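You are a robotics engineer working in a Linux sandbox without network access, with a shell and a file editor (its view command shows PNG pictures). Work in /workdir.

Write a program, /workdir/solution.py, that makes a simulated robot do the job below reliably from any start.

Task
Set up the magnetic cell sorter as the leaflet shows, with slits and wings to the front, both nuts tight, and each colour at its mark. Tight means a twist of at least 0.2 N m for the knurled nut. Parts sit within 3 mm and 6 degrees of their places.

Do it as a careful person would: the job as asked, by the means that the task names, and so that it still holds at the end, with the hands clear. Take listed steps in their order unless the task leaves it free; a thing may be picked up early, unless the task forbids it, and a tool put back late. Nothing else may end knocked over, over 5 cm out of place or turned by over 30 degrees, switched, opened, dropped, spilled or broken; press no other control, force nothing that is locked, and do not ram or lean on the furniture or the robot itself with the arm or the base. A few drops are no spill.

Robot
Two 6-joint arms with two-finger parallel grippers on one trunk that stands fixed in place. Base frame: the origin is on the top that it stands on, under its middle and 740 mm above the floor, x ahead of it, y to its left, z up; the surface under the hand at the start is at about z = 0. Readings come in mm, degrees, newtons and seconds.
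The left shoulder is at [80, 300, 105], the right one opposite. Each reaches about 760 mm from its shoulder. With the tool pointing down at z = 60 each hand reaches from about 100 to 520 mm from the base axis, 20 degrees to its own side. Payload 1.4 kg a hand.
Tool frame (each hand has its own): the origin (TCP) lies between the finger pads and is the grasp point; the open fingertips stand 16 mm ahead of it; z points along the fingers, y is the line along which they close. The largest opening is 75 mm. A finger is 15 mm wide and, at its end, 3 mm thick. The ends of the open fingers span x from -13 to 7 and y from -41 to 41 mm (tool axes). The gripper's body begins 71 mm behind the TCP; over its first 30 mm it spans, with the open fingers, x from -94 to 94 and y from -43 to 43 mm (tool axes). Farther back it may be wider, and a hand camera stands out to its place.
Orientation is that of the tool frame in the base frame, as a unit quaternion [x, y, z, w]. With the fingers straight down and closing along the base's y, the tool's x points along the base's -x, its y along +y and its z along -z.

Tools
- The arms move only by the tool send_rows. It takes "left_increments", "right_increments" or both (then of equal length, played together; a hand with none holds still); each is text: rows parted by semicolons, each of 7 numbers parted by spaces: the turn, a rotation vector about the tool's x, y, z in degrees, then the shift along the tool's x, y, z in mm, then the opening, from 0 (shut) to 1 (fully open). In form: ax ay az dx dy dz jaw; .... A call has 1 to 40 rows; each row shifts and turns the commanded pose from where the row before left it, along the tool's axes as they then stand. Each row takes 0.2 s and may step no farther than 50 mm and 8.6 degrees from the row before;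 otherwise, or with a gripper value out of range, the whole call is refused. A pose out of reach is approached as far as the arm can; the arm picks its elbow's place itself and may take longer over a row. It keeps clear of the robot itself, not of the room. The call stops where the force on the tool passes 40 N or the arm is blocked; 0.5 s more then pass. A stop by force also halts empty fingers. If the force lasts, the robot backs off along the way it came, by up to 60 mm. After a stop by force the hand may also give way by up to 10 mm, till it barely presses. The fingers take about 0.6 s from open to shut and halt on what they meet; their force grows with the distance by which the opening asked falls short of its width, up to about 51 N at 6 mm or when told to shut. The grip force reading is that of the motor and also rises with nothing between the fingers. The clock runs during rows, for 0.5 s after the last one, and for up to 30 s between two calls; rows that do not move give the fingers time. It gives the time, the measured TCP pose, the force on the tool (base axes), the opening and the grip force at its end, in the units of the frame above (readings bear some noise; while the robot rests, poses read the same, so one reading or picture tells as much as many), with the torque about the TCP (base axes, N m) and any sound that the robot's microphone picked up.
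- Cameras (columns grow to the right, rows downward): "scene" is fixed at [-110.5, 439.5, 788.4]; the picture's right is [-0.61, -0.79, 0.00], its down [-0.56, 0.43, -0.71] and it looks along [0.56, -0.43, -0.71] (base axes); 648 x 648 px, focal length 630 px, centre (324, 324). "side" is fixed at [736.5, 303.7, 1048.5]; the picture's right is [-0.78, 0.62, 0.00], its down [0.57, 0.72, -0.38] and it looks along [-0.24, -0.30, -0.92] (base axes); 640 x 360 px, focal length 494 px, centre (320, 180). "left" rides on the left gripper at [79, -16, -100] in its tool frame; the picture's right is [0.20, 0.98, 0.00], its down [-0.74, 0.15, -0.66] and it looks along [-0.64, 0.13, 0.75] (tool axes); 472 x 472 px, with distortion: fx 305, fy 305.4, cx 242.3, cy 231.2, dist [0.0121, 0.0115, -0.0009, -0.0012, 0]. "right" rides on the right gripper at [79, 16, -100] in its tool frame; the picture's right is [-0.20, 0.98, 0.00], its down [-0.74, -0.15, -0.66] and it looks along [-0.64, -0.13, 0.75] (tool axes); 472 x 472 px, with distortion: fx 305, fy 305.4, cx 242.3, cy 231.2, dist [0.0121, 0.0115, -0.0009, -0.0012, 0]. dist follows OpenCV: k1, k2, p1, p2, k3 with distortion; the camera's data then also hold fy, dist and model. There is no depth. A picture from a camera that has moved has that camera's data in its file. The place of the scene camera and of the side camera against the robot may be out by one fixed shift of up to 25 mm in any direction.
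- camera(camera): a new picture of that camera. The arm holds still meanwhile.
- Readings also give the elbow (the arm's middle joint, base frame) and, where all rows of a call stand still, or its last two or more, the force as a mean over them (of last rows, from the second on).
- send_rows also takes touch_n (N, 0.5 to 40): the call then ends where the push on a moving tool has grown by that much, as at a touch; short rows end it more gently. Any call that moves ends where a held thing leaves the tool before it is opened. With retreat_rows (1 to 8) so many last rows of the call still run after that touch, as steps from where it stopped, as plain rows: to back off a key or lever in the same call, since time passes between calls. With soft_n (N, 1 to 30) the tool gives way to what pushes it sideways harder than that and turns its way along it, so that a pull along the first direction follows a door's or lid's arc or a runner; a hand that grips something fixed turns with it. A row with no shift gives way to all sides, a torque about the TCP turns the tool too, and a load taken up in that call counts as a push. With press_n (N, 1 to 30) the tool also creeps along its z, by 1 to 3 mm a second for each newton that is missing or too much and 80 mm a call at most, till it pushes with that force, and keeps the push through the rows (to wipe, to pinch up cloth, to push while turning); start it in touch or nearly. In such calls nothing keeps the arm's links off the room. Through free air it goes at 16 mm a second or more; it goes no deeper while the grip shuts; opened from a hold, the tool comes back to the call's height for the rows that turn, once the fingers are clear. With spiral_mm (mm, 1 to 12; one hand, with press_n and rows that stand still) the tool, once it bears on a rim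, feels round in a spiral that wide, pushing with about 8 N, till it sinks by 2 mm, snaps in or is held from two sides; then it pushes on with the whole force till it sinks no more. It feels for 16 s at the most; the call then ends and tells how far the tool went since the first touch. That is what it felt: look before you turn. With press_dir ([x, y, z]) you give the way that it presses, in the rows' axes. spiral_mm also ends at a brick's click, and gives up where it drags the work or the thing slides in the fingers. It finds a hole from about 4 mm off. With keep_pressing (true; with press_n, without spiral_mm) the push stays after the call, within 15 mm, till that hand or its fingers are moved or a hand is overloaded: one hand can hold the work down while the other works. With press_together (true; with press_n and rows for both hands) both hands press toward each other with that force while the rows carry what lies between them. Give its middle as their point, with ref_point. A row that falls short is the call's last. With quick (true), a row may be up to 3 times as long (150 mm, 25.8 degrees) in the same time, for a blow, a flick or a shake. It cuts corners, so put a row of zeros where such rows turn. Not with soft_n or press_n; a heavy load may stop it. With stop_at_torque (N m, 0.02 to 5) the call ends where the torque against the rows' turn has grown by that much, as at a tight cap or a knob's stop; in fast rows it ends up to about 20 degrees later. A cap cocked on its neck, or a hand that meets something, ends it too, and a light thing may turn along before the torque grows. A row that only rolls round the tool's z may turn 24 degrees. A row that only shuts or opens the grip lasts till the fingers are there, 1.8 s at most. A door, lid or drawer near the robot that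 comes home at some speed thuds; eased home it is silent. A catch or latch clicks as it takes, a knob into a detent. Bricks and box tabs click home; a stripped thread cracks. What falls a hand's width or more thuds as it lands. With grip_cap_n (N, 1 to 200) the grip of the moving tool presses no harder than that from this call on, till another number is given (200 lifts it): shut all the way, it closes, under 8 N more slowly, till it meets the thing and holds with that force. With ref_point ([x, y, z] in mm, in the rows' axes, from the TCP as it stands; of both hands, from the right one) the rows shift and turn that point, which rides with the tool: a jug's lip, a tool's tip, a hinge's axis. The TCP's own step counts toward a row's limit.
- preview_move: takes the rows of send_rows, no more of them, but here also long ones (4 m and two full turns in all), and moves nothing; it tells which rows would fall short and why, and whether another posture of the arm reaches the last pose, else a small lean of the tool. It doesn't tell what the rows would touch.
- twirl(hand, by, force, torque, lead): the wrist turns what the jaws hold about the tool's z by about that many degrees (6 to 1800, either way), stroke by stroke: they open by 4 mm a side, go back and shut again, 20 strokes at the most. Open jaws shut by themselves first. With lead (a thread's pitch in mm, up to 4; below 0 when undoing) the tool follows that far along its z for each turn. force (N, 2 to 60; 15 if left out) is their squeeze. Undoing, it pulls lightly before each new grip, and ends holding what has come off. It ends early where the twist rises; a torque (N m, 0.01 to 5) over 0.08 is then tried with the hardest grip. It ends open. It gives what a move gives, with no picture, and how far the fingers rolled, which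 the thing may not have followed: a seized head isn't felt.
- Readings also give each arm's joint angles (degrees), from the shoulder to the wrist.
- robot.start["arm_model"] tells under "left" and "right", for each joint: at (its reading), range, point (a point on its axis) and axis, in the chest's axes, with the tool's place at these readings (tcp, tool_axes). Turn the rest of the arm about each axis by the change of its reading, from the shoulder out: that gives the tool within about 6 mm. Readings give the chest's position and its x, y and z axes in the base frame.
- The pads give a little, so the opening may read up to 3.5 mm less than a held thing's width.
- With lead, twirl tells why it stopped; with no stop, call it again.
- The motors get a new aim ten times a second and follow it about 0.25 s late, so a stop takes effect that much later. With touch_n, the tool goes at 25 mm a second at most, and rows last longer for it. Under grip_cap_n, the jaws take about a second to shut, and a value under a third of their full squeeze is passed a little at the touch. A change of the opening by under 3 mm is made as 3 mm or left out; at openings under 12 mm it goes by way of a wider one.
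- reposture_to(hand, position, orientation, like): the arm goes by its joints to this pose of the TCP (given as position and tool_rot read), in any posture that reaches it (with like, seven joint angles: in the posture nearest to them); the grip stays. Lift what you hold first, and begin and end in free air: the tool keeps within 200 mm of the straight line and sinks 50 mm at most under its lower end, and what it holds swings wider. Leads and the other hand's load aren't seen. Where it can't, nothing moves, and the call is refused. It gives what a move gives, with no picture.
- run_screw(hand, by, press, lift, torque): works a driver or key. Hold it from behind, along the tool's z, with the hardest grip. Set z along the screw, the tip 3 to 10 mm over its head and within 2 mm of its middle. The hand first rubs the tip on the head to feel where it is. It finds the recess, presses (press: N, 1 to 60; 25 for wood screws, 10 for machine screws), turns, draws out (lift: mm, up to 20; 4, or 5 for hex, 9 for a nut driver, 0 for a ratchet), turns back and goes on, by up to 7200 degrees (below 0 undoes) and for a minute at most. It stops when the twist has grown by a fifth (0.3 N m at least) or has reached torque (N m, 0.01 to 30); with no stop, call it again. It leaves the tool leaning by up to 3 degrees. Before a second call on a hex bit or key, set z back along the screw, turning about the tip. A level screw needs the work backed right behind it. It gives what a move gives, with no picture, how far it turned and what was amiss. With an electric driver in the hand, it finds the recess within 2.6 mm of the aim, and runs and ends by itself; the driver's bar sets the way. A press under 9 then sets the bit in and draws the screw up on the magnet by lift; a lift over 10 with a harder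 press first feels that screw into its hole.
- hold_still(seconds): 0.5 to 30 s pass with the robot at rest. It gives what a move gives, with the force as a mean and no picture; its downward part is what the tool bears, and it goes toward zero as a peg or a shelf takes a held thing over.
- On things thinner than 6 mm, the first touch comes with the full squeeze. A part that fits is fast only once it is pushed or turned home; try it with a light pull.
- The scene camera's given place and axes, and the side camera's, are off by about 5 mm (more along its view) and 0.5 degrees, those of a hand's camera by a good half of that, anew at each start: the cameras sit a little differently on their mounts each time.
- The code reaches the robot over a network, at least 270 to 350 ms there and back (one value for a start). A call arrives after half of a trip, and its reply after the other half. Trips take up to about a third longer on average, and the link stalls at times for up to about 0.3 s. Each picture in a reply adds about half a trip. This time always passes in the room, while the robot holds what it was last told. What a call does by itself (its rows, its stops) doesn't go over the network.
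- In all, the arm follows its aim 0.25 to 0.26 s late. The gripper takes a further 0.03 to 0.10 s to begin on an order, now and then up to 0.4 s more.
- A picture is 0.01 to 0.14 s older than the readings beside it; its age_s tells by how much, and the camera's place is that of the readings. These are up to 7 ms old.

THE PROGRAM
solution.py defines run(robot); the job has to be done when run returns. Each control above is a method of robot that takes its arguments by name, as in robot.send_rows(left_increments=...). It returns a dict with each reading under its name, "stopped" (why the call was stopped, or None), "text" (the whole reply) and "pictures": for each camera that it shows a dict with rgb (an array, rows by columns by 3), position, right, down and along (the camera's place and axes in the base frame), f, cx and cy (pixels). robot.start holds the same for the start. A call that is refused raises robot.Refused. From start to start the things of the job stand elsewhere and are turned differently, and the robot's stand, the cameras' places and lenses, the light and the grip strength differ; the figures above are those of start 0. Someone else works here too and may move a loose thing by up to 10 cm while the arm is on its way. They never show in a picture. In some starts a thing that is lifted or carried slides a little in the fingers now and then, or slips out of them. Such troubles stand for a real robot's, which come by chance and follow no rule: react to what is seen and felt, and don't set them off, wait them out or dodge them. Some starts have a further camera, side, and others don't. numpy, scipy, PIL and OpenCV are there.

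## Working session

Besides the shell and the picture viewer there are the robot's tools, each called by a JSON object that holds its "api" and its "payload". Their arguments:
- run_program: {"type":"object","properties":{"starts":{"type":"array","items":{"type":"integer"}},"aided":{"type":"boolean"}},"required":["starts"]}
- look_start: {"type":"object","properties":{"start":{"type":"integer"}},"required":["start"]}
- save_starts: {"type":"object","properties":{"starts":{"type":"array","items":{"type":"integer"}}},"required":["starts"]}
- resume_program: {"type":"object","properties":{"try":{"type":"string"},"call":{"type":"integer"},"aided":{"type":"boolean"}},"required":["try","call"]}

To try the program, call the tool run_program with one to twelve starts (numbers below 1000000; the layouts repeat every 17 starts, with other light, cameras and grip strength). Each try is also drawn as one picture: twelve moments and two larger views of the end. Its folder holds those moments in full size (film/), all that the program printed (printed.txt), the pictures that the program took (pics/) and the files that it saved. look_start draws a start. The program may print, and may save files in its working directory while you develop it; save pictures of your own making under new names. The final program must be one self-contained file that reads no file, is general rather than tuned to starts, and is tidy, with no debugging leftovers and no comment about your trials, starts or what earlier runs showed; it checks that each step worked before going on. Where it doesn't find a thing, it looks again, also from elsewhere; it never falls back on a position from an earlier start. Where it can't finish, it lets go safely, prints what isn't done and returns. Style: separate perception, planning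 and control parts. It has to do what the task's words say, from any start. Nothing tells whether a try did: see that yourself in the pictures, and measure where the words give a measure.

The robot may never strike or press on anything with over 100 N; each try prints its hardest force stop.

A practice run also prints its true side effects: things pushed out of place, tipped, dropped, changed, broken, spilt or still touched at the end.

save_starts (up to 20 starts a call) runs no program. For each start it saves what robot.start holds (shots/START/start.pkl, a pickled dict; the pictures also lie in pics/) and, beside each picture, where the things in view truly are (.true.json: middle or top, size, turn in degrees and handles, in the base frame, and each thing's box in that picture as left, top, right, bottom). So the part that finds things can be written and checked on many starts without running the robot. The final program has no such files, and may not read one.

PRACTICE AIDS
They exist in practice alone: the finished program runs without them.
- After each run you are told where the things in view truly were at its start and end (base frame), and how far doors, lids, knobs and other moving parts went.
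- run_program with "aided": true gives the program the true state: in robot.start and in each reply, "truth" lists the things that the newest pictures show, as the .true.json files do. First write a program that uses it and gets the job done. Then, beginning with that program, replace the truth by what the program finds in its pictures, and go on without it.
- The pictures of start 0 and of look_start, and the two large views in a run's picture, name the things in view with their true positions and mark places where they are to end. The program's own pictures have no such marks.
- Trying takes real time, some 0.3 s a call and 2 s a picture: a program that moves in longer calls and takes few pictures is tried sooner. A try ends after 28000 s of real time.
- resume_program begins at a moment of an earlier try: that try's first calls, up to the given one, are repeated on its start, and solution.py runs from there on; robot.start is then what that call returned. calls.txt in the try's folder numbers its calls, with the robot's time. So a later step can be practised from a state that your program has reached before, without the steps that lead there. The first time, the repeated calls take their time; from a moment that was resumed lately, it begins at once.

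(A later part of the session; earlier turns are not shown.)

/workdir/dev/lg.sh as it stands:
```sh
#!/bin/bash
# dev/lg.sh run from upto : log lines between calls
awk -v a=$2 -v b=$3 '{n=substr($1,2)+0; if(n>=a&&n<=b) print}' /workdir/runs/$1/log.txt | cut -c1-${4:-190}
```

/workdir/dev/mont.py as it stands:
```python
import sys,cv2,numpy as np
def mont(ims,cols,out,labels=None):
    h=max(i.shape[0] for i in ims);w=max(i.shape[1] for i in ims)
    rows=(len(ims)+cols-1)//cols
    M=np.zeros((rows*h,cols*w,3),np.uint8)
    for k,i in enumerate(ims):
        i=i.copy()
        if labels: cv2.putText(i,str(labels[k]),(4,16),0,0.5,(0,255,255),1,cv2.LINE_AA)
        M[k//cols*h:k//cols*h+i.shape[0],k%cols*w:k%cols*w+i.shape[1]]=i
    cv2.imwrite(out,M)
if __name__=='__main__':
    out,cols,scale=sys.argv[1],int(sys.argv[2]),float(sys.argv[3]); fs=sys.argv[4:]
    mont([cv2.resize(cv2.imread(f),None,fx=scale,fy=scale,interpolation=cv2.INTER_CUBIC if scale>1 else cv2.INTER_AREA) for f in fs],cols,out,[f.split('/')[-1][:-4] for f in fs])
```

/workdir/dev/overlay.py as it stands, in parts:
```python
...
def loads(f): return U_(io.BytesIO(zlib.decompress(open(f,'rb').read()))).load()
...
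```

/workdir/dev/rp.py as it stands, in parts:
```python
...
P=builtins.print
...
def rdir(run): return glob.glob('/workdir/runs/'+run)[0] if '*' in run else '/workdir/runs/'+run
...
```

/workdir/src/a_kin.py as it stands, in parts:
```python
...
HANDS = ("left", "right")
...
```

```bash
cd /workdir; cat > /tmp/b.py <<'E'
exec(open('/workdir/dev/rp.py').read())
for run in ('024_start22','024_start17','024_start24','024_start25'):
    ns=sorted(int(os.path.basename(p)[2:-4]) for p in glob.glob(rdir(run)+'/st*.pkl'))
    P(run,' '.join('%d:%.1f/%.1f'%(n,*(np.abs(J.drive.sag[h]).max() for h in HANDS)) for n in ns[::3] for J in [loads(rdir(run)+'/st%d.pkl'%n)]))
E
OMP_NUM_THREADS=1 python3 /tmp/b.py; dev/lg.sh 024_start22 1041 1107 150 | grep look | head -8
```

```text
024_start22 0:0.0/0.0 69:0.5/0.2 124:0.3/0.3 182:0.3/0.7 238:0.2/0.5 292:0.2/0.4 342:0.1/0.7 399:0.4/0.5 477:0.4/0.8 506:0.3/0.8 536:0.3/0.8 579:0.6/1.1 616:0.7/0.8 666:0.5/0.6 835:0.5/0.5 1041:0.7/0.5 1165:0.4/0.4 1208:0.6/0.4 1253:0.6/0.4 1283:0.6/0.4 1312:0.4/0.4 1343:0.7/0.4
024_start17 0:0.0/0.0 79:0.1/0.3 122:0.2/0.3 146:0.3/0.3 182:0.2/0.3 216:2.2/0.3 317:0.3/1.3 353:0.3/1.1 545:0.4/0.3 711:1.0/0.3 749:1.0/0.3 793:1.1/2.6
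024_start24 0:0.0/0.0 96:0.2/0.3 151:0.3/0.2 221:0.1/0.3 280:0.3/0.2 338:0.4/0.2 430:0.6/0.8 465:0.7/0.8 491:0.6/0.8 527:0.8/0.8 575:0.7/0.7 748:1.1/0.7 798:0.6/0.3 977:0.6/0.3 1004:0.7/0.3 1039:0.6/0.3 1069:0.4/0.3 1098:0.4/0.3 1125:0.6/0.5
024_start25 0:0.0/0.0 73:0.3/0.4 131:0.4/0.3 169:0.5/0.3 245:0.6/0.5 281:0.5/0.4 310:0.2/0.4 347:0.1/0.4 394:0.7/0.4 431:0.7/0.3 652:1.1/0.5 815:2.0/0.5 863:1.6/0.5 912:1.2/0.2 964:1.3/0.9 1008:2.4/0.3 1040:1.7/0.3 1068:1.4/0.4
[1041 2089s]   look left seen 7 missed [] | column True err(-1 5 -0) yaw 1 stand True err(-0 3 0) yaw 0
[1043 2093s]   look left seen 14 missed [] | column True err(-1 2 -0) yaw 6 stand True err(-0 3 0) yaw 0
[1052 2108s]   look left seen 8 missed [] | column True err(1 1 1) yaw 4 stand True err(-0 3 0) yaw 0 (28.8 -0.2 65.3)
[1060 2120s]   look left seen 8 missed [] | column True err(1 0 1) yaw 4 TILT 4 stand True err(-0 3 0) yaw 0 (28.6 -0.1 65.4)
[1062 2125s]   look right seen 11 missed [] | column None err(2 0 2) yaw 4 TILT 4 stand True err(-0 3 0) yaw 0 (28.6 -0.0 65.4)
[1069 2139s]   look left seen 7 missed [] | column True err(0 2 2) yaw 4 stand True err(-0 3 0) yaw 0 (29.0 -0.4 63.8)
[1083 2159s]   look left seen 8 missed [] | column True err(0 2 2) yaw 3 stand True err(-0 3 0) yaw 0 (28.6 -0.4 63.9)
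[1092 2174s]   look left seen 7 missed [] | column True err(1 1 2) yaw 2 stand True err(-0 3 0) yaw 0 (28.9 -0.3 64.3)
```

```bash
cd /workdir && wc -l src/*.py && cat src/m_drive.py
```

```text
   221 src/a_kin.py
   166 src/b_shape.py
   166 src/c_parts.py
   114 src/d_picture.py
   549 src/e_world.py
   393 src/f_find.py
   178 src/g_room.py
   252 src/h_grips.py
   131 src/i_rake.py
   277 src/j_stand.py
    62 src/k_vantage.py
   186 src/m_drive.py
   185 src/n_move.py
   332 src/o_handle.py
   287 src/p_job.py
  3499 total


# ------------------------------------------------------------------ control

class Trouble(Exception):
    """A step did not go as planned."""


class Missed(Trouble):
    """A thing is not where it was believed to be."""

    def __init__(self, thing):
        super().__init__(f"the {thing.name} is not where it was expected")
        self.thing = thing


class Driver:
    """Moves the arms to true poses, against their friction, and keeps the world model in step."""

    BAND, BAND_BY_WEIGHT = np.array([0.25, 0.25, 0.5, 0.52, 0.48, 0.4]), np.array([0.0, 0.07, 0.0, 0.0, 0.0, 0.0])
    JERK = np.array([0.12, 0.17, 0.24, 0.18, 0.18, 0.18])
    STIFFNESS = np.radians([80.0, 80.0, 80.0, 5.0, 5.0, 5.0])
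    SUBSETS = (np.arange(1, 64)[:, None] >> np.arange(6) & 1).astype(bool)
    FAST, SLOW, CREEP = 42.0, 12.0, 4.0
    STRETCHED = 45.0

    def __init__(self, robot, world):
        self.robot, self.world, self.reply = robot, world, robot.start
        self.aim = {hand: read_pose(robot.start, hand) for hand in HANDS}
        self.lost = {hand: False for hand in HANDS}
        self.opening = {hand: robot.start[hand + "_gripper_width"] for hand in HANDS}
        self.sag = {hand: np.zeros(6) for hand in HANDS}
        self.force = {hand: (np.zeros(3), np.zeros(3)) for hand in HANDS}

    def lead(self, hand, q):
        """How far the aim must lead the joints for the hand to exert its force at its point of the tool."""
        force, point = self.force[hand]
        at, along, T = self.world.arms[hand].kin.axes(q)
        return self.sag[hand] + np.cross(along, apply(T, point) - at) @ force / 1000.0 / self.STIFFNESS

    def band(self, hand, q):
        """How far friction holds each joint back from its aim."""
        return self.BAND + self.BAND_BY_WEIGHT * np.abs(self.world.arms[hand].kin.gravity(q))

    def joints(self, hand, T):
        """The true joint angles for a true pose of the tool."""
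        arm = self.world.arms[hand]
        return arm.kin.inverse(inv(arm.foot) @ T)[0]

    def note(self, reply, hand=None, path=()):
        self.reply = reply
        for name, arm in self.world.arms.items():
            q = arm.kin.inverse(read_pose(reply, name))[0]
            arm.moved(q, arm.side_after((list(path[:-2]) if name == hand else []) + [q]))
            arm.width = reply[name + "_gripper_width"]

    def picture(self, camera):
        """A view from a camera; that of a hand is taken again till the hand has come to rest."""
        eye, calm = self.world.cameras[camera], 0
        for _ in range(4):
            before, view = eye.camera()[0], self.world.view(camera, self.robot.camera(camera=camera)["pictures"][camera])
            calm = calm + 1 if np.abs(untwist(inv(before) @ view.T) * (1, 1, 1, 3, 3, 3)).max() < 2.0 else 0
            if calm > (camera in HANDS and eye.q[2] < 36.0):
                break
        return view

    def rows(self, hand, aims):
        """The rows that take the commanded pose through these ones."""
        rows, before = [], self.aim[hand]
        for aim in aims:
            step = untwist(inv(before) @ aim)
            parts = int(max(np.linalg.norm(step[:3]) / 49.0, np.linalg.norm(step[3:]) / 8.5)) + 1
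            for k in range(parts):
                to = blend(before, aim, 1.0 / (parts - k))
                step, before = untwist(inv(before) @ to), to
                rows.append(" ".join("%.3f" % v for v in (*step[3:], *step[:3], min(self.opening[hand] / 75.0, 1.0))))
        return rows

    def allows(self, hand, poses):
        """Whether the robot's guard against meeting itself lets the hand go on through these true poses."""
        arm = self.world.arms[hand]
        rows = self.rows(hand, [arm.kin.forward(arm.reading_for(self.joints(hand, T))) for T in poses])
        return "would meet" not in self.robot.preview_move(**{hand + "_increments": ";".join(rows[:40])})["text"]

    def send(self, hand, aims, path=(), **options):
        """Send commanded poses as rows; gives None, or why the call ended early."""
        rows = self.rows(hand, aims)
        for first in range(0, len(rows), 40):
            reply = self.robot.send_rows(**{hand + "_increments": ";".join(rows[first:first + 40])}, **options)
            why = reply["stopped"] or ("out of reach" if "out of reach" in reply["text"] else None)
            if why:
                self.note(reply)
                self.aim[hand], self.lost[hand] = read_pose(reply, hand), True
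                return why
        self.note(reply, hand, path)
        self.aim[hand] = aims[-1]
        return None

    def resync(self, hand):
        """Make the commanded pose known again, with the hand in free air."""
        T = read_pose(self.reply, hand)
        self.note(self.robot.reposture_to(hand=hand, position=T[:3, 3].tolist(),
                                          orientation=Rot.from_matrix(T[:3, :3]).as_quat().tolist()))
        self.aim[hand], self.lost[hand] = T, False

    def follow(self, hand, corners, pace=FAST, **options):
        """Go through true joint angles, easing in and out; `pace` is the longest row in mm."""
        arm = self.world.arms[hand]
        corners = np.vstack([arm.true_joints(), corners])
        fine = np.vstack([np.linspace(a, b, 12, endpoint=False) for a, b in zip(corners, corners[1:])] + [corners[-1]])
        T = arm.kin.forward(fine)
        turns = np.degrees(np.linalg.norm(np.diff(T[:, :3, :3], axis=0), axis=(1, 2))) / np.sqrt(2)
        run = np.append(0, np.cumsum(np.maximum(np.linalg.norm(np.diff(T[:, :3, 3], axis=0), axis=1), 5.5 * turns) + 1e-6))
        count = int(run[-1] / pace + 2.4)
        speed = np.minimum(1.0, 0.3 + 0.35 * np.minimum(np.arange(count), np.arange(count)[::-1]))
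        marks = run[-1] * np.cumsum(speed) / speed.sum()
        path = [arm.reading_for(q) for q in np.stack([np.interp(marks, run, column) for column in fine.T], 1)]
        aims, side, before = [], np.zeros(6), arm.q
        for q in path:
            side, before = np.clip(side + (q - before) / 0.2, -1, 1), q
            aims.append(q + self.band(hand, q) * side + self.lead(hand, q))
        aims.insert(0, arm.q + 0.7 * self.band(hand, arm.q) * np.clip((path[0] - arm.q) / 0.2, -1, 1) + self.lead(hand, arm.q))
        if self.lost[hand]:     # at the edge of what the robot allows, it refuses short steps again
            aims = aims[min(3, len(aims) - 1):]
        aims += aims[-1:] * (4 if path[-1][2] < self.STRETCHED else 0)
        why = self.send(hand, arm.kin.forward(np.array(aims)), path, **options)
        self.short = path[-1] - arm.q
        return why

    def line(self, hand, poses, pace=SLOW, **options):
        """Go along straight lines through true poses of the tool."""
        poses = [self.world.arms[hand].pose()] + list(poses)
        steps = [blend(A, B, s) for A, B in zip(poses, poses[1:])
                 for s in np.linspace(0, 1, 2 + int(np.abs(untwist(inv(A) @ B) * (1, 1, 1, 4, 4, 4)).max() / 10))[1:]]
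        return self.follow(hand, self.joints(hand, np.array(steps)), pace, **options)

    def learn_sag(self, hand):
        """After a move through free air, what is left of the way shows a steady pull on the joints."""
        if self.world.arms[hand].q[2] > self.STRETCHED:
            self.sag[hand] += 0.3 * np.clip(self.short, -1.0, 1.0) + self.short - np.clip(self.short, -0.8, 0.8)

    def miss(self, hand, T, point=(0.0, 0.0, 0.0)):
        """The shift of a point of the tool and the turn, in base axes, that remain to reach a pose."""
        now = self.world.arms[hand].pose()
        return np.concatenate([apply(T, point) - apply(now, point), rotvec(T[:3, :3] @ now[:3, :3].T)])

    def settle(self, hand, T, point=(0.0, 0.0, 0.0), across=1.0, height=1.5, turn=1.2, tries=6):
        """Nudge as few joints as will do until a point of the tool is within these bounds of its place."""
        arm, scale = self.world.arms[hand], 1.0 / np.array([across, across, height, turn, turn, turn])
        urge = np.zeros(6)
        for attempt in range(tries + 1):
            miss = self.miss(hand, T, point) * scale
            if max(np.hypot(*miss[:2]), abs(miss[2]), np.linalg.norm(miss[3:])) < 1:
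                return True
            if attempt == tries:
                return False
            at, along, now = arm.kin.axes(arm.true_joints())
            J = np.vstack([np.radians(np.cross(along, apply(now, point) - at)).T, along.T]) * scale[:, None]
            best = (np.inf, None)
            for chosen in self.SUBSETS:
                step = np.zeros(6)
                step[chosen] = np.linalg.solve(J[:, chosen].T @ J[:, chosen] + 0.05 * np.eye(chosen.sum()), J[:, chosen].T @ miss)
                cost = ((miss - J @ step) ** 2).sum() + ((J * self.JERK)[:, chosen] ** 2).sum()
                best = min(best, (cost, step), key=lambda r: r[0])
            way, before = np.sign(best[1]), arm.q
            step = best[1] - arm.terms[3] * (way - arm.side) * np.abs(way)
            urge = np.where(urge * way > 0, urge, 0.0)
            aim = before + step + way * self.band(hand, before) + urge + self.lead(hand, before)
            if self.send(hand, [arm.kin.forward(aim)] * (3 if before[2] < self.STRETCHED else 1)):
                return False
            stuck = np.abs(arm.q - before) < 0.07
            if before[2] > self.STRETCHED:
                self.sag[hand] += 0.2 * np.clip(before + step + urge - arm.q, -2, 2) * ~stuck
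            urge = np.where(stuck, 1.4 * urge + 0.16 * way, 0.0)

    def relax(self, hand):
        """Take the aim back to where the hand is, so that it presses on nothing."""
        arm = self.world.arms[hand]
        return self.send(hand, [arm.kin.forward(arm.q + self.lead(hand, arm.q))])

    def jaws(self, hand, opening, force=None):
        """Open or shut the fingers; gives their opening afterwards."""
        self.opening[hand] = opening
        options = {} if force is None else {"grip_cap_n": force}
        self.send(hand, [self.aim[hand]], **options)
        return self.world.arms[hand].width
```

```bash
cd /workdir && cat src/n_move.py
```

```text
class Mover:
    """Takes the arms through free room, keeps them out of each other's way, and notices what goes amiss."""

    NEAR_BODY = 230.0

    def __init__(self, drive):
        self.drive, self.world, self.busy = drive, drive.world, None

    def cargo(self, hand):
        thing = self.world.held_by(hand)
        return None if thing is None else apply(thing.local, thing.shape.skin(12.0))

    def emptied(self, hand):
        """Whether the fingers have lost what they held."""
        thing = self.world.held_by(hand)
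        return thing is not None and self.world.arms[hand].width < 0.5 * HANDLING[thing.kind].width

    def check(self, hand, stop=None):
        if stop:
            raise Trouble(stop)
        if self.emptied(hand):
            raise Trouble("the part has left the fingers")

    def line(self, hand, poses, pace=Driver.SLOW):
        self.busy = hand
        self.check(hand, self.drive.line(hand, poses, pace))

    def travel(self, hand, q):
        """Go to true joint angles if there is a way."""
        drive, arm = self.drive, self.world.arms[hand]
        self.busy = hand
        if drive.lost[hand]:
            drive.resync(hand)
        router = Router(Room(self.world), hand, max(arm.width, drive.opening[hand]), self.cargo(hand))
        way = router.find(arm.true_joints(), q)
        if way is not None:
            self.check(hand, drive.follow(hand, way))
            drive.learn_sag(hand)
        return way is not None

    def wait(self, hand, theirs, distance=100.0):
        """Have an arm wait at least this far from some postures of the other one, if it can."""
        arm = self.world.arms[hand]
        here = arm.true_joints()
        if np.abs(RESTS - here).max(1).min() < 4.0 and apart(self.world, other_than(hand), theirs, here) > distance:
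            return True
        for q in waiting_postures(self.world, Room(self.world), hand, theirs, self.cargo(hand)):
            if np.abs(q - here).max() < 4.0 or self.travel(hand, q):
                return True
        return False

    def rest(self, hand):
        return self.wait(hand, self.world.arms[other_than(hand)].true_joints()[None], 0.0)

    def go(self, hand, q, then=()):
        """Go to true joint angles, with the other arm clear of these and of the tool poses that follow."""
        arm = self.world.arms[hand]
        if arm.kin.room(q + arm.kin.STRETCH) < -1.0:
            raise Trouble("the place is out of reach")
        postures = np.array([*np.linspace(arm.true_joints(), q, 5), *(self.drive.joints(hand, T) for T in then)])
        if not self.wait(other_than(hand), postures):
            self.rest(hand)
            self.wait(other_than(hand), postures)
        if not self.travel(hand, q) and not (self.wait(other_than(hand), postures, 150.0) and self.travel(hand, q)):
            raise Trouble("there is no free way")

    def approach(self, hand, poses):
        """Go to the first of the tool poses that a piece of work needs."""
        self.go(hand, self.drive.joints(hand, poses[0]), poses[1:])
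        if poses[1][0, 3] < self.NEAR_BODY and not self.drive.allows(hand, poses[1:]):
            raise Trouble("the robot's own body is in the way")

    def withdraw(self, hand, without=()):
        """Back the hand off in the direction with the most room."""
        arm, T = self.world.arms[hand], self.world.arms[hand].pose()
        ends = [backed(T, 55.0), shifted(T, 50.0 * UP), T @ pose(p=(0, 0, -55.0)), backed(T, 35.0), shifted(T, 30.0 * UP),
                T @ pose(p=(0, 0, -30.0))]
        q = self.drive.joints(hand, np.array([[blend(T, end, s) for s in (0.3, 0.6, 1.0)] for end in ends]))
        gap = Room(self.world, without).clearance(hand, q, arm.width, self.cargo(hand))
        merit = np.minimum(gap, 3.0 * arm.kin.room(q + arm.kin.STRETCH)).sum(1) - (0, 1, 2, 8, 8, 9)
        return self.drive.line(hand, [ends[merit.argmax()]])


class Scout:
    """Takes pictures, from where they are needed, and finds things again that are not where they were."""

    def __init__(self, mover):
        self.mover, self.drive, self.world = mover, mover.drive, mover.world
        self.finder = Finder(self.world)
        self.fixed = [name for name in self.world.cameras if name not in HANDS]
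        self.sweeps = {hand: SWEEP[SWEEP[:, 0] > arm.q[0] - 35.0] for hand, arm in self.world.arms.items()}

    def survey(self):
        """Raise both arms and sweep their cameras over the table."""
        world, drive = self.world, self.drive
        views, homes = [world.view(name, data) for name, data in drive.reply.get("pictures", {}).items()], {}
        for hand, arm in world.arms.items():
            homes[hand] = RESTS[np.abs(RESTS - (arm.q[0], -15, 80, 85, 90, 0)).sum(1).argmin()]
            self.mover.check(hand, drive.follow(hand, [arm.true_joints() - (0, np.clip(arm.q[1] + 15.0, 0, 25), 0, 0, 0, 0), homes[hand]]))
            drive.resync(hand)
        views += [drive.picture(name) for name in self.fixed]
        for hand in HANDS:
            for q in self.sweeps[hand]:
                self.mover.check(hand, drive.follow(hand, [q]))
                drive.learn_sag(hand)
                views.append(drive.picture(hand))
            self.mover.check(hand, drive.follow(hand, [homes[hand]]))
        with world.meanwhile():
            self.finder.build(views)
        return views

    def look(self, camera):
        """Take a picture and check all things against it."""
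        view = self.drive.picture(camera)
        self.world.recall(view)
        self.world.sight_fingers(view)
        view.verdict = self.world.observe(view, self.world.things)
        for thing, seen in view.verdict.items():
            if seen or (seen is False and (camera in HANDS or not thing.small)):
                thing.misses = 0 if seen else thing.misses + 1
        return view

    def round_about(self, point, distance, count, beside=15.0, used=()):
        """Views of a point from the cameras of the empty hands, each from a new direction."""
        used = list(used)
        for _ in range(count):
            room = Room(self.world)
            options = [(vantage(self.world, room, hand, point, distance, used, beside), hand)
                       for hand in HANDS if self.world.held_by(hand) is None]
            options = [(*option, hand) for option, hand in options if option]
            if options:
                _, q, direction, hand = min(options, key=lambda option: option[0])
                used.append(direction)
                yield from self.look_from(hand, q)

    def look_from(self, hand, q):
        self.drive.opening[hand] = 75.0
        idle = other_than(hand)
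        if self.world.held_by(idle) is None:
            self.mover.wait(idle, np.linspace(self.world.arms[hand].true_joints(), q, 5))
        if Room(self.world).clearance(hand, q, 75.0) > 10.0 and self.mover.travel(hand, q):
            yield self.look(hand)

    def tour(self, point):
        """Batches of views: round a point first, then of the whole table."""
        if point is not None:
            yield [self.look(name) for name in self.fixed] + list(self.round_about(point, 230.0, 2))
            yield list(self.round_about(point, 170.0, 3))
        for hand in HANDS:
            if self.world.held_by(hand) is None:
                views = [view for q in self.sweeps[hand] for view in self.look_from(hand, q)]
                self.mover.rest(hand)
                yield views + [self.look(name) for name in self.fixed]
        spots = np.mgrid[120:760:160, -640:560:160, 20:21].reshape(3, -1).T.astype(float)
        spots = spots[self.world.inland(spots) > -60.0]
        for first in range(0, len(spots), 4):
            yield [view for spot in spots[first:first + 4] for view in self.round_about(spot, 260.0, 1)]

    def confirm(self, thing, view=None):
        """Whether a thing is where it is believed to be; where the views do not tell, it is taken to be."""
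        votes = [] if view is None else [view.verdict.get(thing)]
        views = self.round_about(thing.middle(), 150.0 if thing.small else 220.0, 4, thing.shape.ball()[1])
        while votes.count(True) <= votes.count(False) < 3:
            view = next(views, None)
            if view is None:
                break
            votes.append(view.verdict.get(thing))
        return votes.count(True) >= votes.count(False)

    def locate(self, thing, near=None, guesses=()):
        """Find a thing: where it is believed to be, at guessed (support, pose) pairs, round there, and else anywhere."""
        views, finder = [], self.finder
        for batch in self.tour(thing.middle() if thing.known else near):
            views += batch
            with self.world.meanwhile():
                for support in thing.lineage()[:-1]:
                    if finder.votes(support, views) < 0:
                        finder.seek(support, views)
                loose = thing.known and thing.small and thing.parent is None
                if (loose and finder.seek(thing, views)) or finder.recognise(thing, views, guesses) or (not loose and finder.seek(thing, views)):
                    thing.misses = 0
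                    return True
        return False
```

```bash
cd /workdir && cat src/o_handle.py
```

```text
# ------------------------------------------------------- control: handling parts

class Handler:
    """Picks parts up, lays them down, lowers them into their seats, and slides things along the table."""

    IN_HAND, SLID = (0.9, 0.3, 0.9, 0.4, 1.5, 0.4), (1.0, 0.2, 1.0, 0.3, 4.0, 0.3)
    OFFSETS = (0.0, 0.0, 1.5, -1.5, 1.3j, -1.3j)
    NO_FORCE, FINGERTIP = (np.zeros(3), np.zeros(3)), np.array([0.0, 0.0, 15.0])

    def __init__(self, scout):
        self.scout, self.mover, self.drive, self.world = scout, scout.mover, scout.drive, scout.world
        self.touched = self.attempt = None

    def blame(self):
        """Keep in mind that the last pose at which a hand went to work has not served."""
        if self.attempt is not None:
            arm, tool = self.attempt
            arm.mishaps, self.attempt = np.concatenate([arm.mishaps, tool[None]]), None

    def expect(self, hand, thing):
        """Look at a thing that the hand is about to touch."""
        self.touched = thing
        thing.loosen(SEATED if thing.parent else resting(0.5, 0.3))
        witness = thing.lineage()[0] if thing.kind == "column" else thing
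        if self.scout.look(hand).verdict.get(witness) is False:
            raise Missed(witness)

    def shut(self, hand, width, force):
        """Shut the fingers on something of this width."""
        for _ in range(3):
            found = self.drive.jaws(hand, 0.0, force)
            if found < width + 1.0:
                break
        if not -4.5 < found - width < 3.0:
            raise Trouble(f"the fingers met {found:.0f} mm in place of {width:.0f} mm")

    def grasp(self, hand, thing, grip, width, force, then=(), start=backed, spare=SPARE):
        """Look at a thing from close by, and grip it; `then` are the tool poses that will follow."""
        self.drive.opening[hand] = width + spare
        tool = thing.pose() @ grip
        self.attempt = self.world.arms[hand], tool
        self.mover.approach(hand, [start(tool, Planner.HOVER), tool, *then])
        self.expect(hand, thing)
        tool = thing.pose() @ grip
        self.mover.line(hand, [start(tool, 15.0), tool])
        self.drive.settle(hand, tool, tries=3)
        if np.linalg.norm(self.drive.miss(hand, tool)[:3]) > 5.0:
            raise Trouble("the hand has met something on its way to the grip")
        self.shut(hand, width, force)

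    def pick(self, hand, thing, grip):
        """Grip a part and lift it free; the fingers have set it straight between them."""
        arm, handling, lift = self.world.arms[hand], HANDLING[thing.kind], lift_for(thing)
        self.grasp(hand, thing, grip, handling.width, handling.force, [shifted(thing.pose() @ grip, lift * UP)])
        thing.origin = thing.parent, thing.local
        thing.hand_to(arm)
        L, point = thing.local, apply(inv(thing.local), (0.0, 0.0, 5.0))
        point *= (0, 0, 1) if thing.small else (1, 0, 1)
        axis = L[:3, 2] if thing.small else L[:3, 1]
        R = from_rotvec(np.degrees(np.cross(axis, unit(axis * ((1, 0, 1) if thing.small else (0, 1, 0)))))) @ L[:3, :3]
        if thing.kind == "column":
            R = R @ axis_rot(2, np.angle(planar(R[1]), deg=True) % COLUMN_FACET - COLUMN_FACET / 2)
        thing.put(arm, pose(R, apply(L, point) * (1, 0, 1) - R @ point), self.IN_HAND)
        thing.seated, arm.load = False, handling.mass
        self.drive.force[hand] = 9.81 * handling.mass * UP, apply(thing.local, thing.shape.ball()[0])
        self.drive.relax(hand)
        self.mover.line(hand, [shifted(arm.pose(), lift * UP)])

    def remeasure(self, hand, thing, views):
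        """Allow that a held part has slid, most likely down or round the grip; where no view shows it so, it has not."""
        belief, back, up = self.world.belief, adjoint(inv(thing.local)), self.world.arms[hand].pose()[2, :3]
        slid, before = np.diag(np.square(self.SLID)), belief.P.copy()
        slid[:3, :3] += np.outer(3.0 * up, 3.0 * up)
        belief.widen(thing.block, back @ slid @ back.T)
        with self.world.meanwhile():
            seen = [self.world.observe(view, [thing])[thing] for view in views]
        if not any(seen):
            belief.P = before

    def inspect(self, hand, thing, support=None):
        """Measure how a part lies in the fingers, and where its support is."""
        view = self.scout.look(hand)
        if not view.verdict.get(thing):
            self.remeasure(hand, thing, [view])
        for link in support.lineage()[:1] if support else ():
            if view.verdict.get(link) is False:
                raise Missed(link)
        return view

    def second_opinion(self, hand, thing, view):
        """Have the other hand's camera look from the side at the held part and what lies under it."""
        foot = thing.pose()[:3, 3]
        sides = list(self.scout.round_about(foot, 200.0, 1, thing.shape.ball()[1], [unit(foot - view.T[:3, 3])]))
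        self.remeasure(hand, thing, sides + [view])
        if sides:
            self.mover.rest(other_than(hand))

    def unload(self, hand):
        self.drive.force[hand], self.world.arms[hand].load = self.NO_FORCE, 0.0
        self.drive.relax(hand)

    def release(self, hand, thing, support, local, sigma):
        """Let go of a part that rests at a pose on a support, back off and look at it."""
        self.unload(hand)
        thing.put(support, local, sigma)
        self.drive.jaws(hand, HANDLING[thing.kind].width + 10.0)
        self.mover.check(hand, self.mover.withdraw(hand, [thing]))
        return self.scout.look(hand)

    def lay(self, hand, thing, place):
        """Set the held part down on the table."""
        def tool(z):
            return shifted(place, z * UP) @ inv(thing.local)

        self.mover.approach(hand, [tool(Planner.LIFT), tool(0.0)])
        self.inspect(hand, thing)
        self.mover.line(hand, [tool(5.0)])
        self.drive.settle(hand, tool(5.0), thing.local[:3, 3], across=3.0, tries=3)
        self.mover.line(hand, [tool(-2.0)], Driver.CREEP)
        rest = shifted(place, (thing.pose() - place)[:3, 3] * (1, 1, 0))
        view = self.release(hand, thing, None, rest, resting(2.5, 2.0) if place[2, 2] > ERECT else (3, 3, 0.5, 2, 2, 5))
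        if not self.scout.confirm(thing, view):
            raise Missed(thing)

    def lower(self, hand, thing, place, depth):
        """Aim the held part just over the mouth of its place and lower it; gives whether it has come to rest there."""
        handling, above, corners = HANDLING[thing.kind], depth + 3.5, thing.shape.corners
        for z in (above, *np.arange(above - 9.0, 2.0, -10.0), -handling.push):
            tool = shifted(place, z * UP) @ inv(thing.local)
            self.mover.line(hand, [tool], Driver.SLOW if z == above else 3.0 if z > above - 12.0 else 6.0)
            if z == above:
                self.drive.settle(hand, tool, thing.local[:3, 3], handling.across, 1.2, handling.turn, 8)
            height = (apply(thing.pose(), corners) - apply(place, corners))[:, 2].max()
            if z < above and height > max(z, 0.3) + 3.5:
                return False
        return height > -4.2

    def aims(self, hand, thing, support, seat, rise):
        """Poses at which to try the held part, each after a fresh look from above the seat."""
        arm = self.world.arms[hand]
        for attempt, offset in enumerate(self.OFFSETS):
            hover = shifted(support.pose() @ seat, rise * UP) @ inv(thing.local)
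            if attempt == 0:
                self.attempt = arm, shifted(hover, -rise * UP)
                self.mover.approach(hand, [hover, shifted(hover, -rise * UP)])
            else:
                self.mover.line(hand, [shifted(arm.pose(), (hover - arm.pose())[2, 3] * UP), hover])
                thing.loosen(0.5 * np.array(self.IN_HAND))
            self.drive.settle(hand, hover, across=3.0, height=3.0, tries=2)
            view = self.inspect(hand, thing, support)
            if attempt == 1:
                self.second_opinion(hand, thing, view)
            ahead = planar(np.cross(UP, hover[:3, 1]))
            yield shifted(support.pose() @ seat, spatial(offset * ahead))

    def insert(self, hand, thing, support, seat, turn, depth):
        """Put the held part, turned by one of its symmetries, into a seat; gives a view of it there, or None."""
        for place in self.aims(hand, thing, support, seat @ turn, depth + 12.0):
            if self.lower(hand, thing, place, depth):
                return self.release(hand, thing, support, seat, SEATED)
        self.mover.line(hand, [shifted(self.world.arms[hand].pose(), (depth + 12.0) * UP)])
        return None

    def put_down(self, hand, thing, support, local):
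        """Put the held part on the table or into a holder."""
        if support is None:
            return self.lay(hand, thing, local)
        depth = apply(inv(local), support.shape.corners)[:, 2].max()
        if self.insert(hand, thing, support, local, np.eye(4), depth) is None:
            raise Trouble(f"the {thing.name} does not go into its holder")

    def drag(self, hand, tools):
        """Take the hand, and what it has hold of, along the table, making up for how far it trails."""
        self.mover.line(hand, tools[1:], 10.0)
        for _ in range(3):
            rest = self.drive.miss(hand, tools[-1])[:3] * (1, 1, 0)
            if np.linalg.norm(rest) > 6.0:
                aim = self.drive.aim[hand]
                self.mover.check(hand, self.drive.send(hand, [shifted(aim, s * rest) for s in (0.25, 0.5, 0.75, 1.0)]))

    def tow(self, tow):
        """Pull the stand along by a post."""
        hand, stand, arm = tow.hand, self.world.stand, self.world.arms[tow.hand]
        grips = inv(tow.track[0]) @ tow.tools
        self.grasp(hand, stand, grips[0], 14.0, 200.0, tow.tools, lambda T, distance: T @ pose(p=(0, 0, -distance)), 26.0)
        track = stand.pose() @ inv(tow.track[0]) @ tow.track
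        try:
            self.drag(hand, stand.pose() @ grips)
        finally:
            self.unload(hand)
            posts = carry(track, spatial(np.array([tow.post])))[:, 0]
            k = np.linalg.norm((posts - arm.pose()[:3, 3])[:, :2], axis=1).argmin()
            stand.put(None, shifted(track[k], (arm.pose()[:3, 3] - posts[k]) * (1, 1, 0)), resting(12.0, 7.0))
        self.drive.jaws(hand, 45.0)
        self.mover.line(hand, [arm.pose() @ pose(p=(0, 0, -Planner.HOVER))])

    def lay_fingers_on(self, hand, thing, pull):
        """Bring the shut fingers down over a part and press on it; gives the poses of the pull as it now must go."""
        drive, arm = self.drive, self.world.arms[hand]
        drive.opening[hand], self.attempt = 0.0, (arm, pull.tools[0])
        self.mover.approach(hand, [shifted(pull.tools[0], Raker.HOVER * UP), *pull.tools])
        self.expect(hand, thing)
        moved = (thing.pose() - pull.track[0])[:3, 3] * (1, 1, 0)
        tools = next((T for T in (shifted(pull.tools, share * moved) for share in (1.0, 0.5))
                      if arm.kin.room(drive.joints(hand, T[0]) + arm.kin.STRETCH) > 0.0), pull.tools)
        self.mover.line(hand, [shifted(tools[0], 5.0 * UP)])
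        drive.settle(hand, shifted(tools[0], 5.0 * UP), self.FINGERTIP, 2.0, 4.0, 3.0, 3)
        self.mover.line(hand, [shifted(tools[0], -5.0 * UP)], Driver.CREEP)
        push = 2.5 + 4.0 * HANDLING[thing.kind].mass
        drive.force[hand], arm.load = (-push * UP, self.FINGERTIP), -push / 9.81
        drive.relax(hand)
        drive.force[hand] = push * (0.5 * unit((tools[1] - tools[0])[:3, 3]) - UP), self.FINGERTIP
        return tools

    def scrape(self, hand, thing, pull):
        """Draw a part along under the shut fingers, step by step, for as long as it follows them."""
        tools, arm = self.lay_fingers_on(hand, thing, pull), self.world.arms[hand]
        ahead = 12.0 * unit((tools[1] - tools[0])[:3, 3]) - 8.0 * UP
        for tool, move in zip(tools[1:], pull.track[1:] @ inv(pull.track[:-1])):
            self.mover.line(hand, [tool], 7.0)
            before = thing.pose()
            thing.put(None, move @ before, resting(4.0, 4.0))
            if self.scout.look(hand).verdict.get(thing) is False:
                thing.put(None, before, resting(8.0, 5.0))
                break
            if thing.shape.distance(apply(inv(thing.pose()), apply(arm.pose(), self.FINGERTIP) + ahead)) > 3.0:
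                break
        self.unload(hand)

    def rake(self, thing, pull):
        """Draw a far part nearer along the table."""
        hand, handling = pull.hand, HANDLING[thing.kind]
        if pull.gripped:
            grips = inv(pull.track[0]) @ pull.tools
            self.grasp(hand, thing, grips[0], handling.width, handling.force, pull.tools)
            self.drag(hand, thing.pose() @ grips)
            self.unload(hand)
            self.drive.jaws(hand, handling.width + 14.0)
            thing.put(None, pull.track[-1], resting(12.0, 7.0))
        else:
            self.scrape(hand, thing, pull)
            thing.loosen(resting(3.0, 2.0))
        self.mover.line(hand, [shifted(self.world.arms[hand].pose(), 45.0 * UP)])


class Tightener:
    """Starts the nuts on their posts, runs them down stroke by stroke and tightens them."""

    PITCH, HOME, TORQUE, LEAST_TORQUE = 1.25, POST_SHOULDER + BAR_TOP, 0.55, 0.36

    def __init__(self, handler):
        self.handler, self.scout, self.mover = handler, handler.scout, handler.mover
        self.drive, self.world = handler.drive, handler.world

    def swing(self, hand, place, grip, first, last, pace=Driver.FAST):
        headings = np.linspace(first, last, 2 + int(abs(last - first) / 11.0))[1:]
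        self.mover.line(hand, turned_about(place, grip, headings), pace)

    def start(self, hand, nut, seat):
        """Set the held nut on its post and turn it, under a light push, till it has sunk onto the thread.

        Gives a view of it there, or None.
        """
        world, drive, arm = self.world, self.drive, self.world.arms[hand]
        top = apply(world.stand.pose(), seat[:3, 3])
        first, last = longest_stroke(arm, top, inv(nut.local), Room(world, [world.bar]))
        if first == last:
            return None
        turned = inv(world.stand.pose()) @ turned_about(top, inv(nut.local), first) @ nut.local
        for place in self.handler.aims(hand, nut, world.stand, turned, rise_for("nut")):
            grip, point, top = inv(nut.local), nut.local[:3, 3], place[:3, 3]
            over = turned_about(top + (POST_TOP + 3.0 - NUT_START) * UP, grip, first)
            self.mover.line(hand, [over])
            drive.settle(hand, over, point, 0.5, 1.2, 1.0, 8)
            self.mover.line(hand, [turned_about(top - UP, grip, first)], 3.0)
            carrying, drive.force[hand] = drive.force[hand], (-2.0 * UP, point)
            for ends in ((first, last), (last, first), (first, last)):
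                self.swing(hand, top - UP, grip, *ends, 30.0)
                if ends[1] == last and nut.pose()[2, 3] < top[2] + 2.1:
                    return self.handler.release(hand, nut, world.stand, seat, (0.2, 0.2, 1.0, 0.5, 0.5, 0.1))
            drive.force[hand] = carrying
        self.mover.line(hand, [shifted(arm.pose(), rise_for("nut") * UP)])
        return None

    def torque(self, hand):
        return self.drive.reply[hand + "_torque"][2]

    def wrench(self, hand, place, grip, first, last):
        """Turn in small steps till the twist is high enough; gives whether it has become so."""
        torques, heading = [0.0], first
        while heading > last + 3.0:
            heading = max(heading - (7.0 if torques[-1] > 0.18 else 16.0), last)
            self.mover.line(hand, [turned_about(place, grip, heading)], 20.0)
            torques.append(self.torque(hand))
            if np.mean(torques[-2:]) > self.TORQUE or (len(torques) > 6 and min(torques[-6:]) > self.LEAST_TORQUE):
                return True
        return False

    def tighten(self, nut, seat):
        """Run a started nut down and tighten it."""
        world, drive, width = self.world, self.drive, HANDLING["nut"].width
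        hand, grip, first, last = best_stroke(world, nut)
        point, heights, tight = inv(grip)[:3, 3], [], False
        per_turn = int(np.ceil(360.0 / max(first - last, 10.0)))
        drive.opening[hand] = width + 12.0
        stroke = turned_about(nut.pose()[:3, 3], grip, np.linspace(first, last, 5))
        self.mover.approach(hand, [shifted(stroke[0], rise_for("nut") * UP), *stroke])
        self.handler.expect(hand, nut)
        while not tight and len(heights) < 10 * per_turn:
            place = apply(world.stand.pose(), (*seat[:2, 3], max(nut.local[2, 3], self.HOME)))
            if heights:
                self.swing(hand, place, grip, last, first)
            else:
                self.mover.line(hand, [turned_about(place, grip, first)])
            drive.settle(hand, turned_about(place, grip, first), point, 1.0, 1.2, 2.0, 4)
            heights.append(nut.local[2, 3])
            snug = heights[-1] < self.HOME + 0.5 or (len(heights) > per_turn and heights[-1 - per_turn] - heights[-1] < 0.35)
            self.handler.shut(hand, width, 200.0 if snug else 20.0)
            drive.force[hand] = -(1.5 if heights[-1] > NUT_START - 1.5 else 0.0) * UP, point
            if snug:
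                tight = self.wrench(hand, place, grip, first, last)
            else:
                self.swing(hand, place - 0.4 * UP, grip, first, last)
            self.handler.unload(hand)
            drive.jaws(hand, width + 12.0)
            nut.loosen((0, 0, 0.6, 0, 0, 0))
            self.scout.look(hand)
        self.mover.check(hand, self.mover.withdraw(hand, [nut]))
        if not tight or nut.local[2, 3] > self.HOME + 2.5:
            raise Trouble("the nut does not run down")
```

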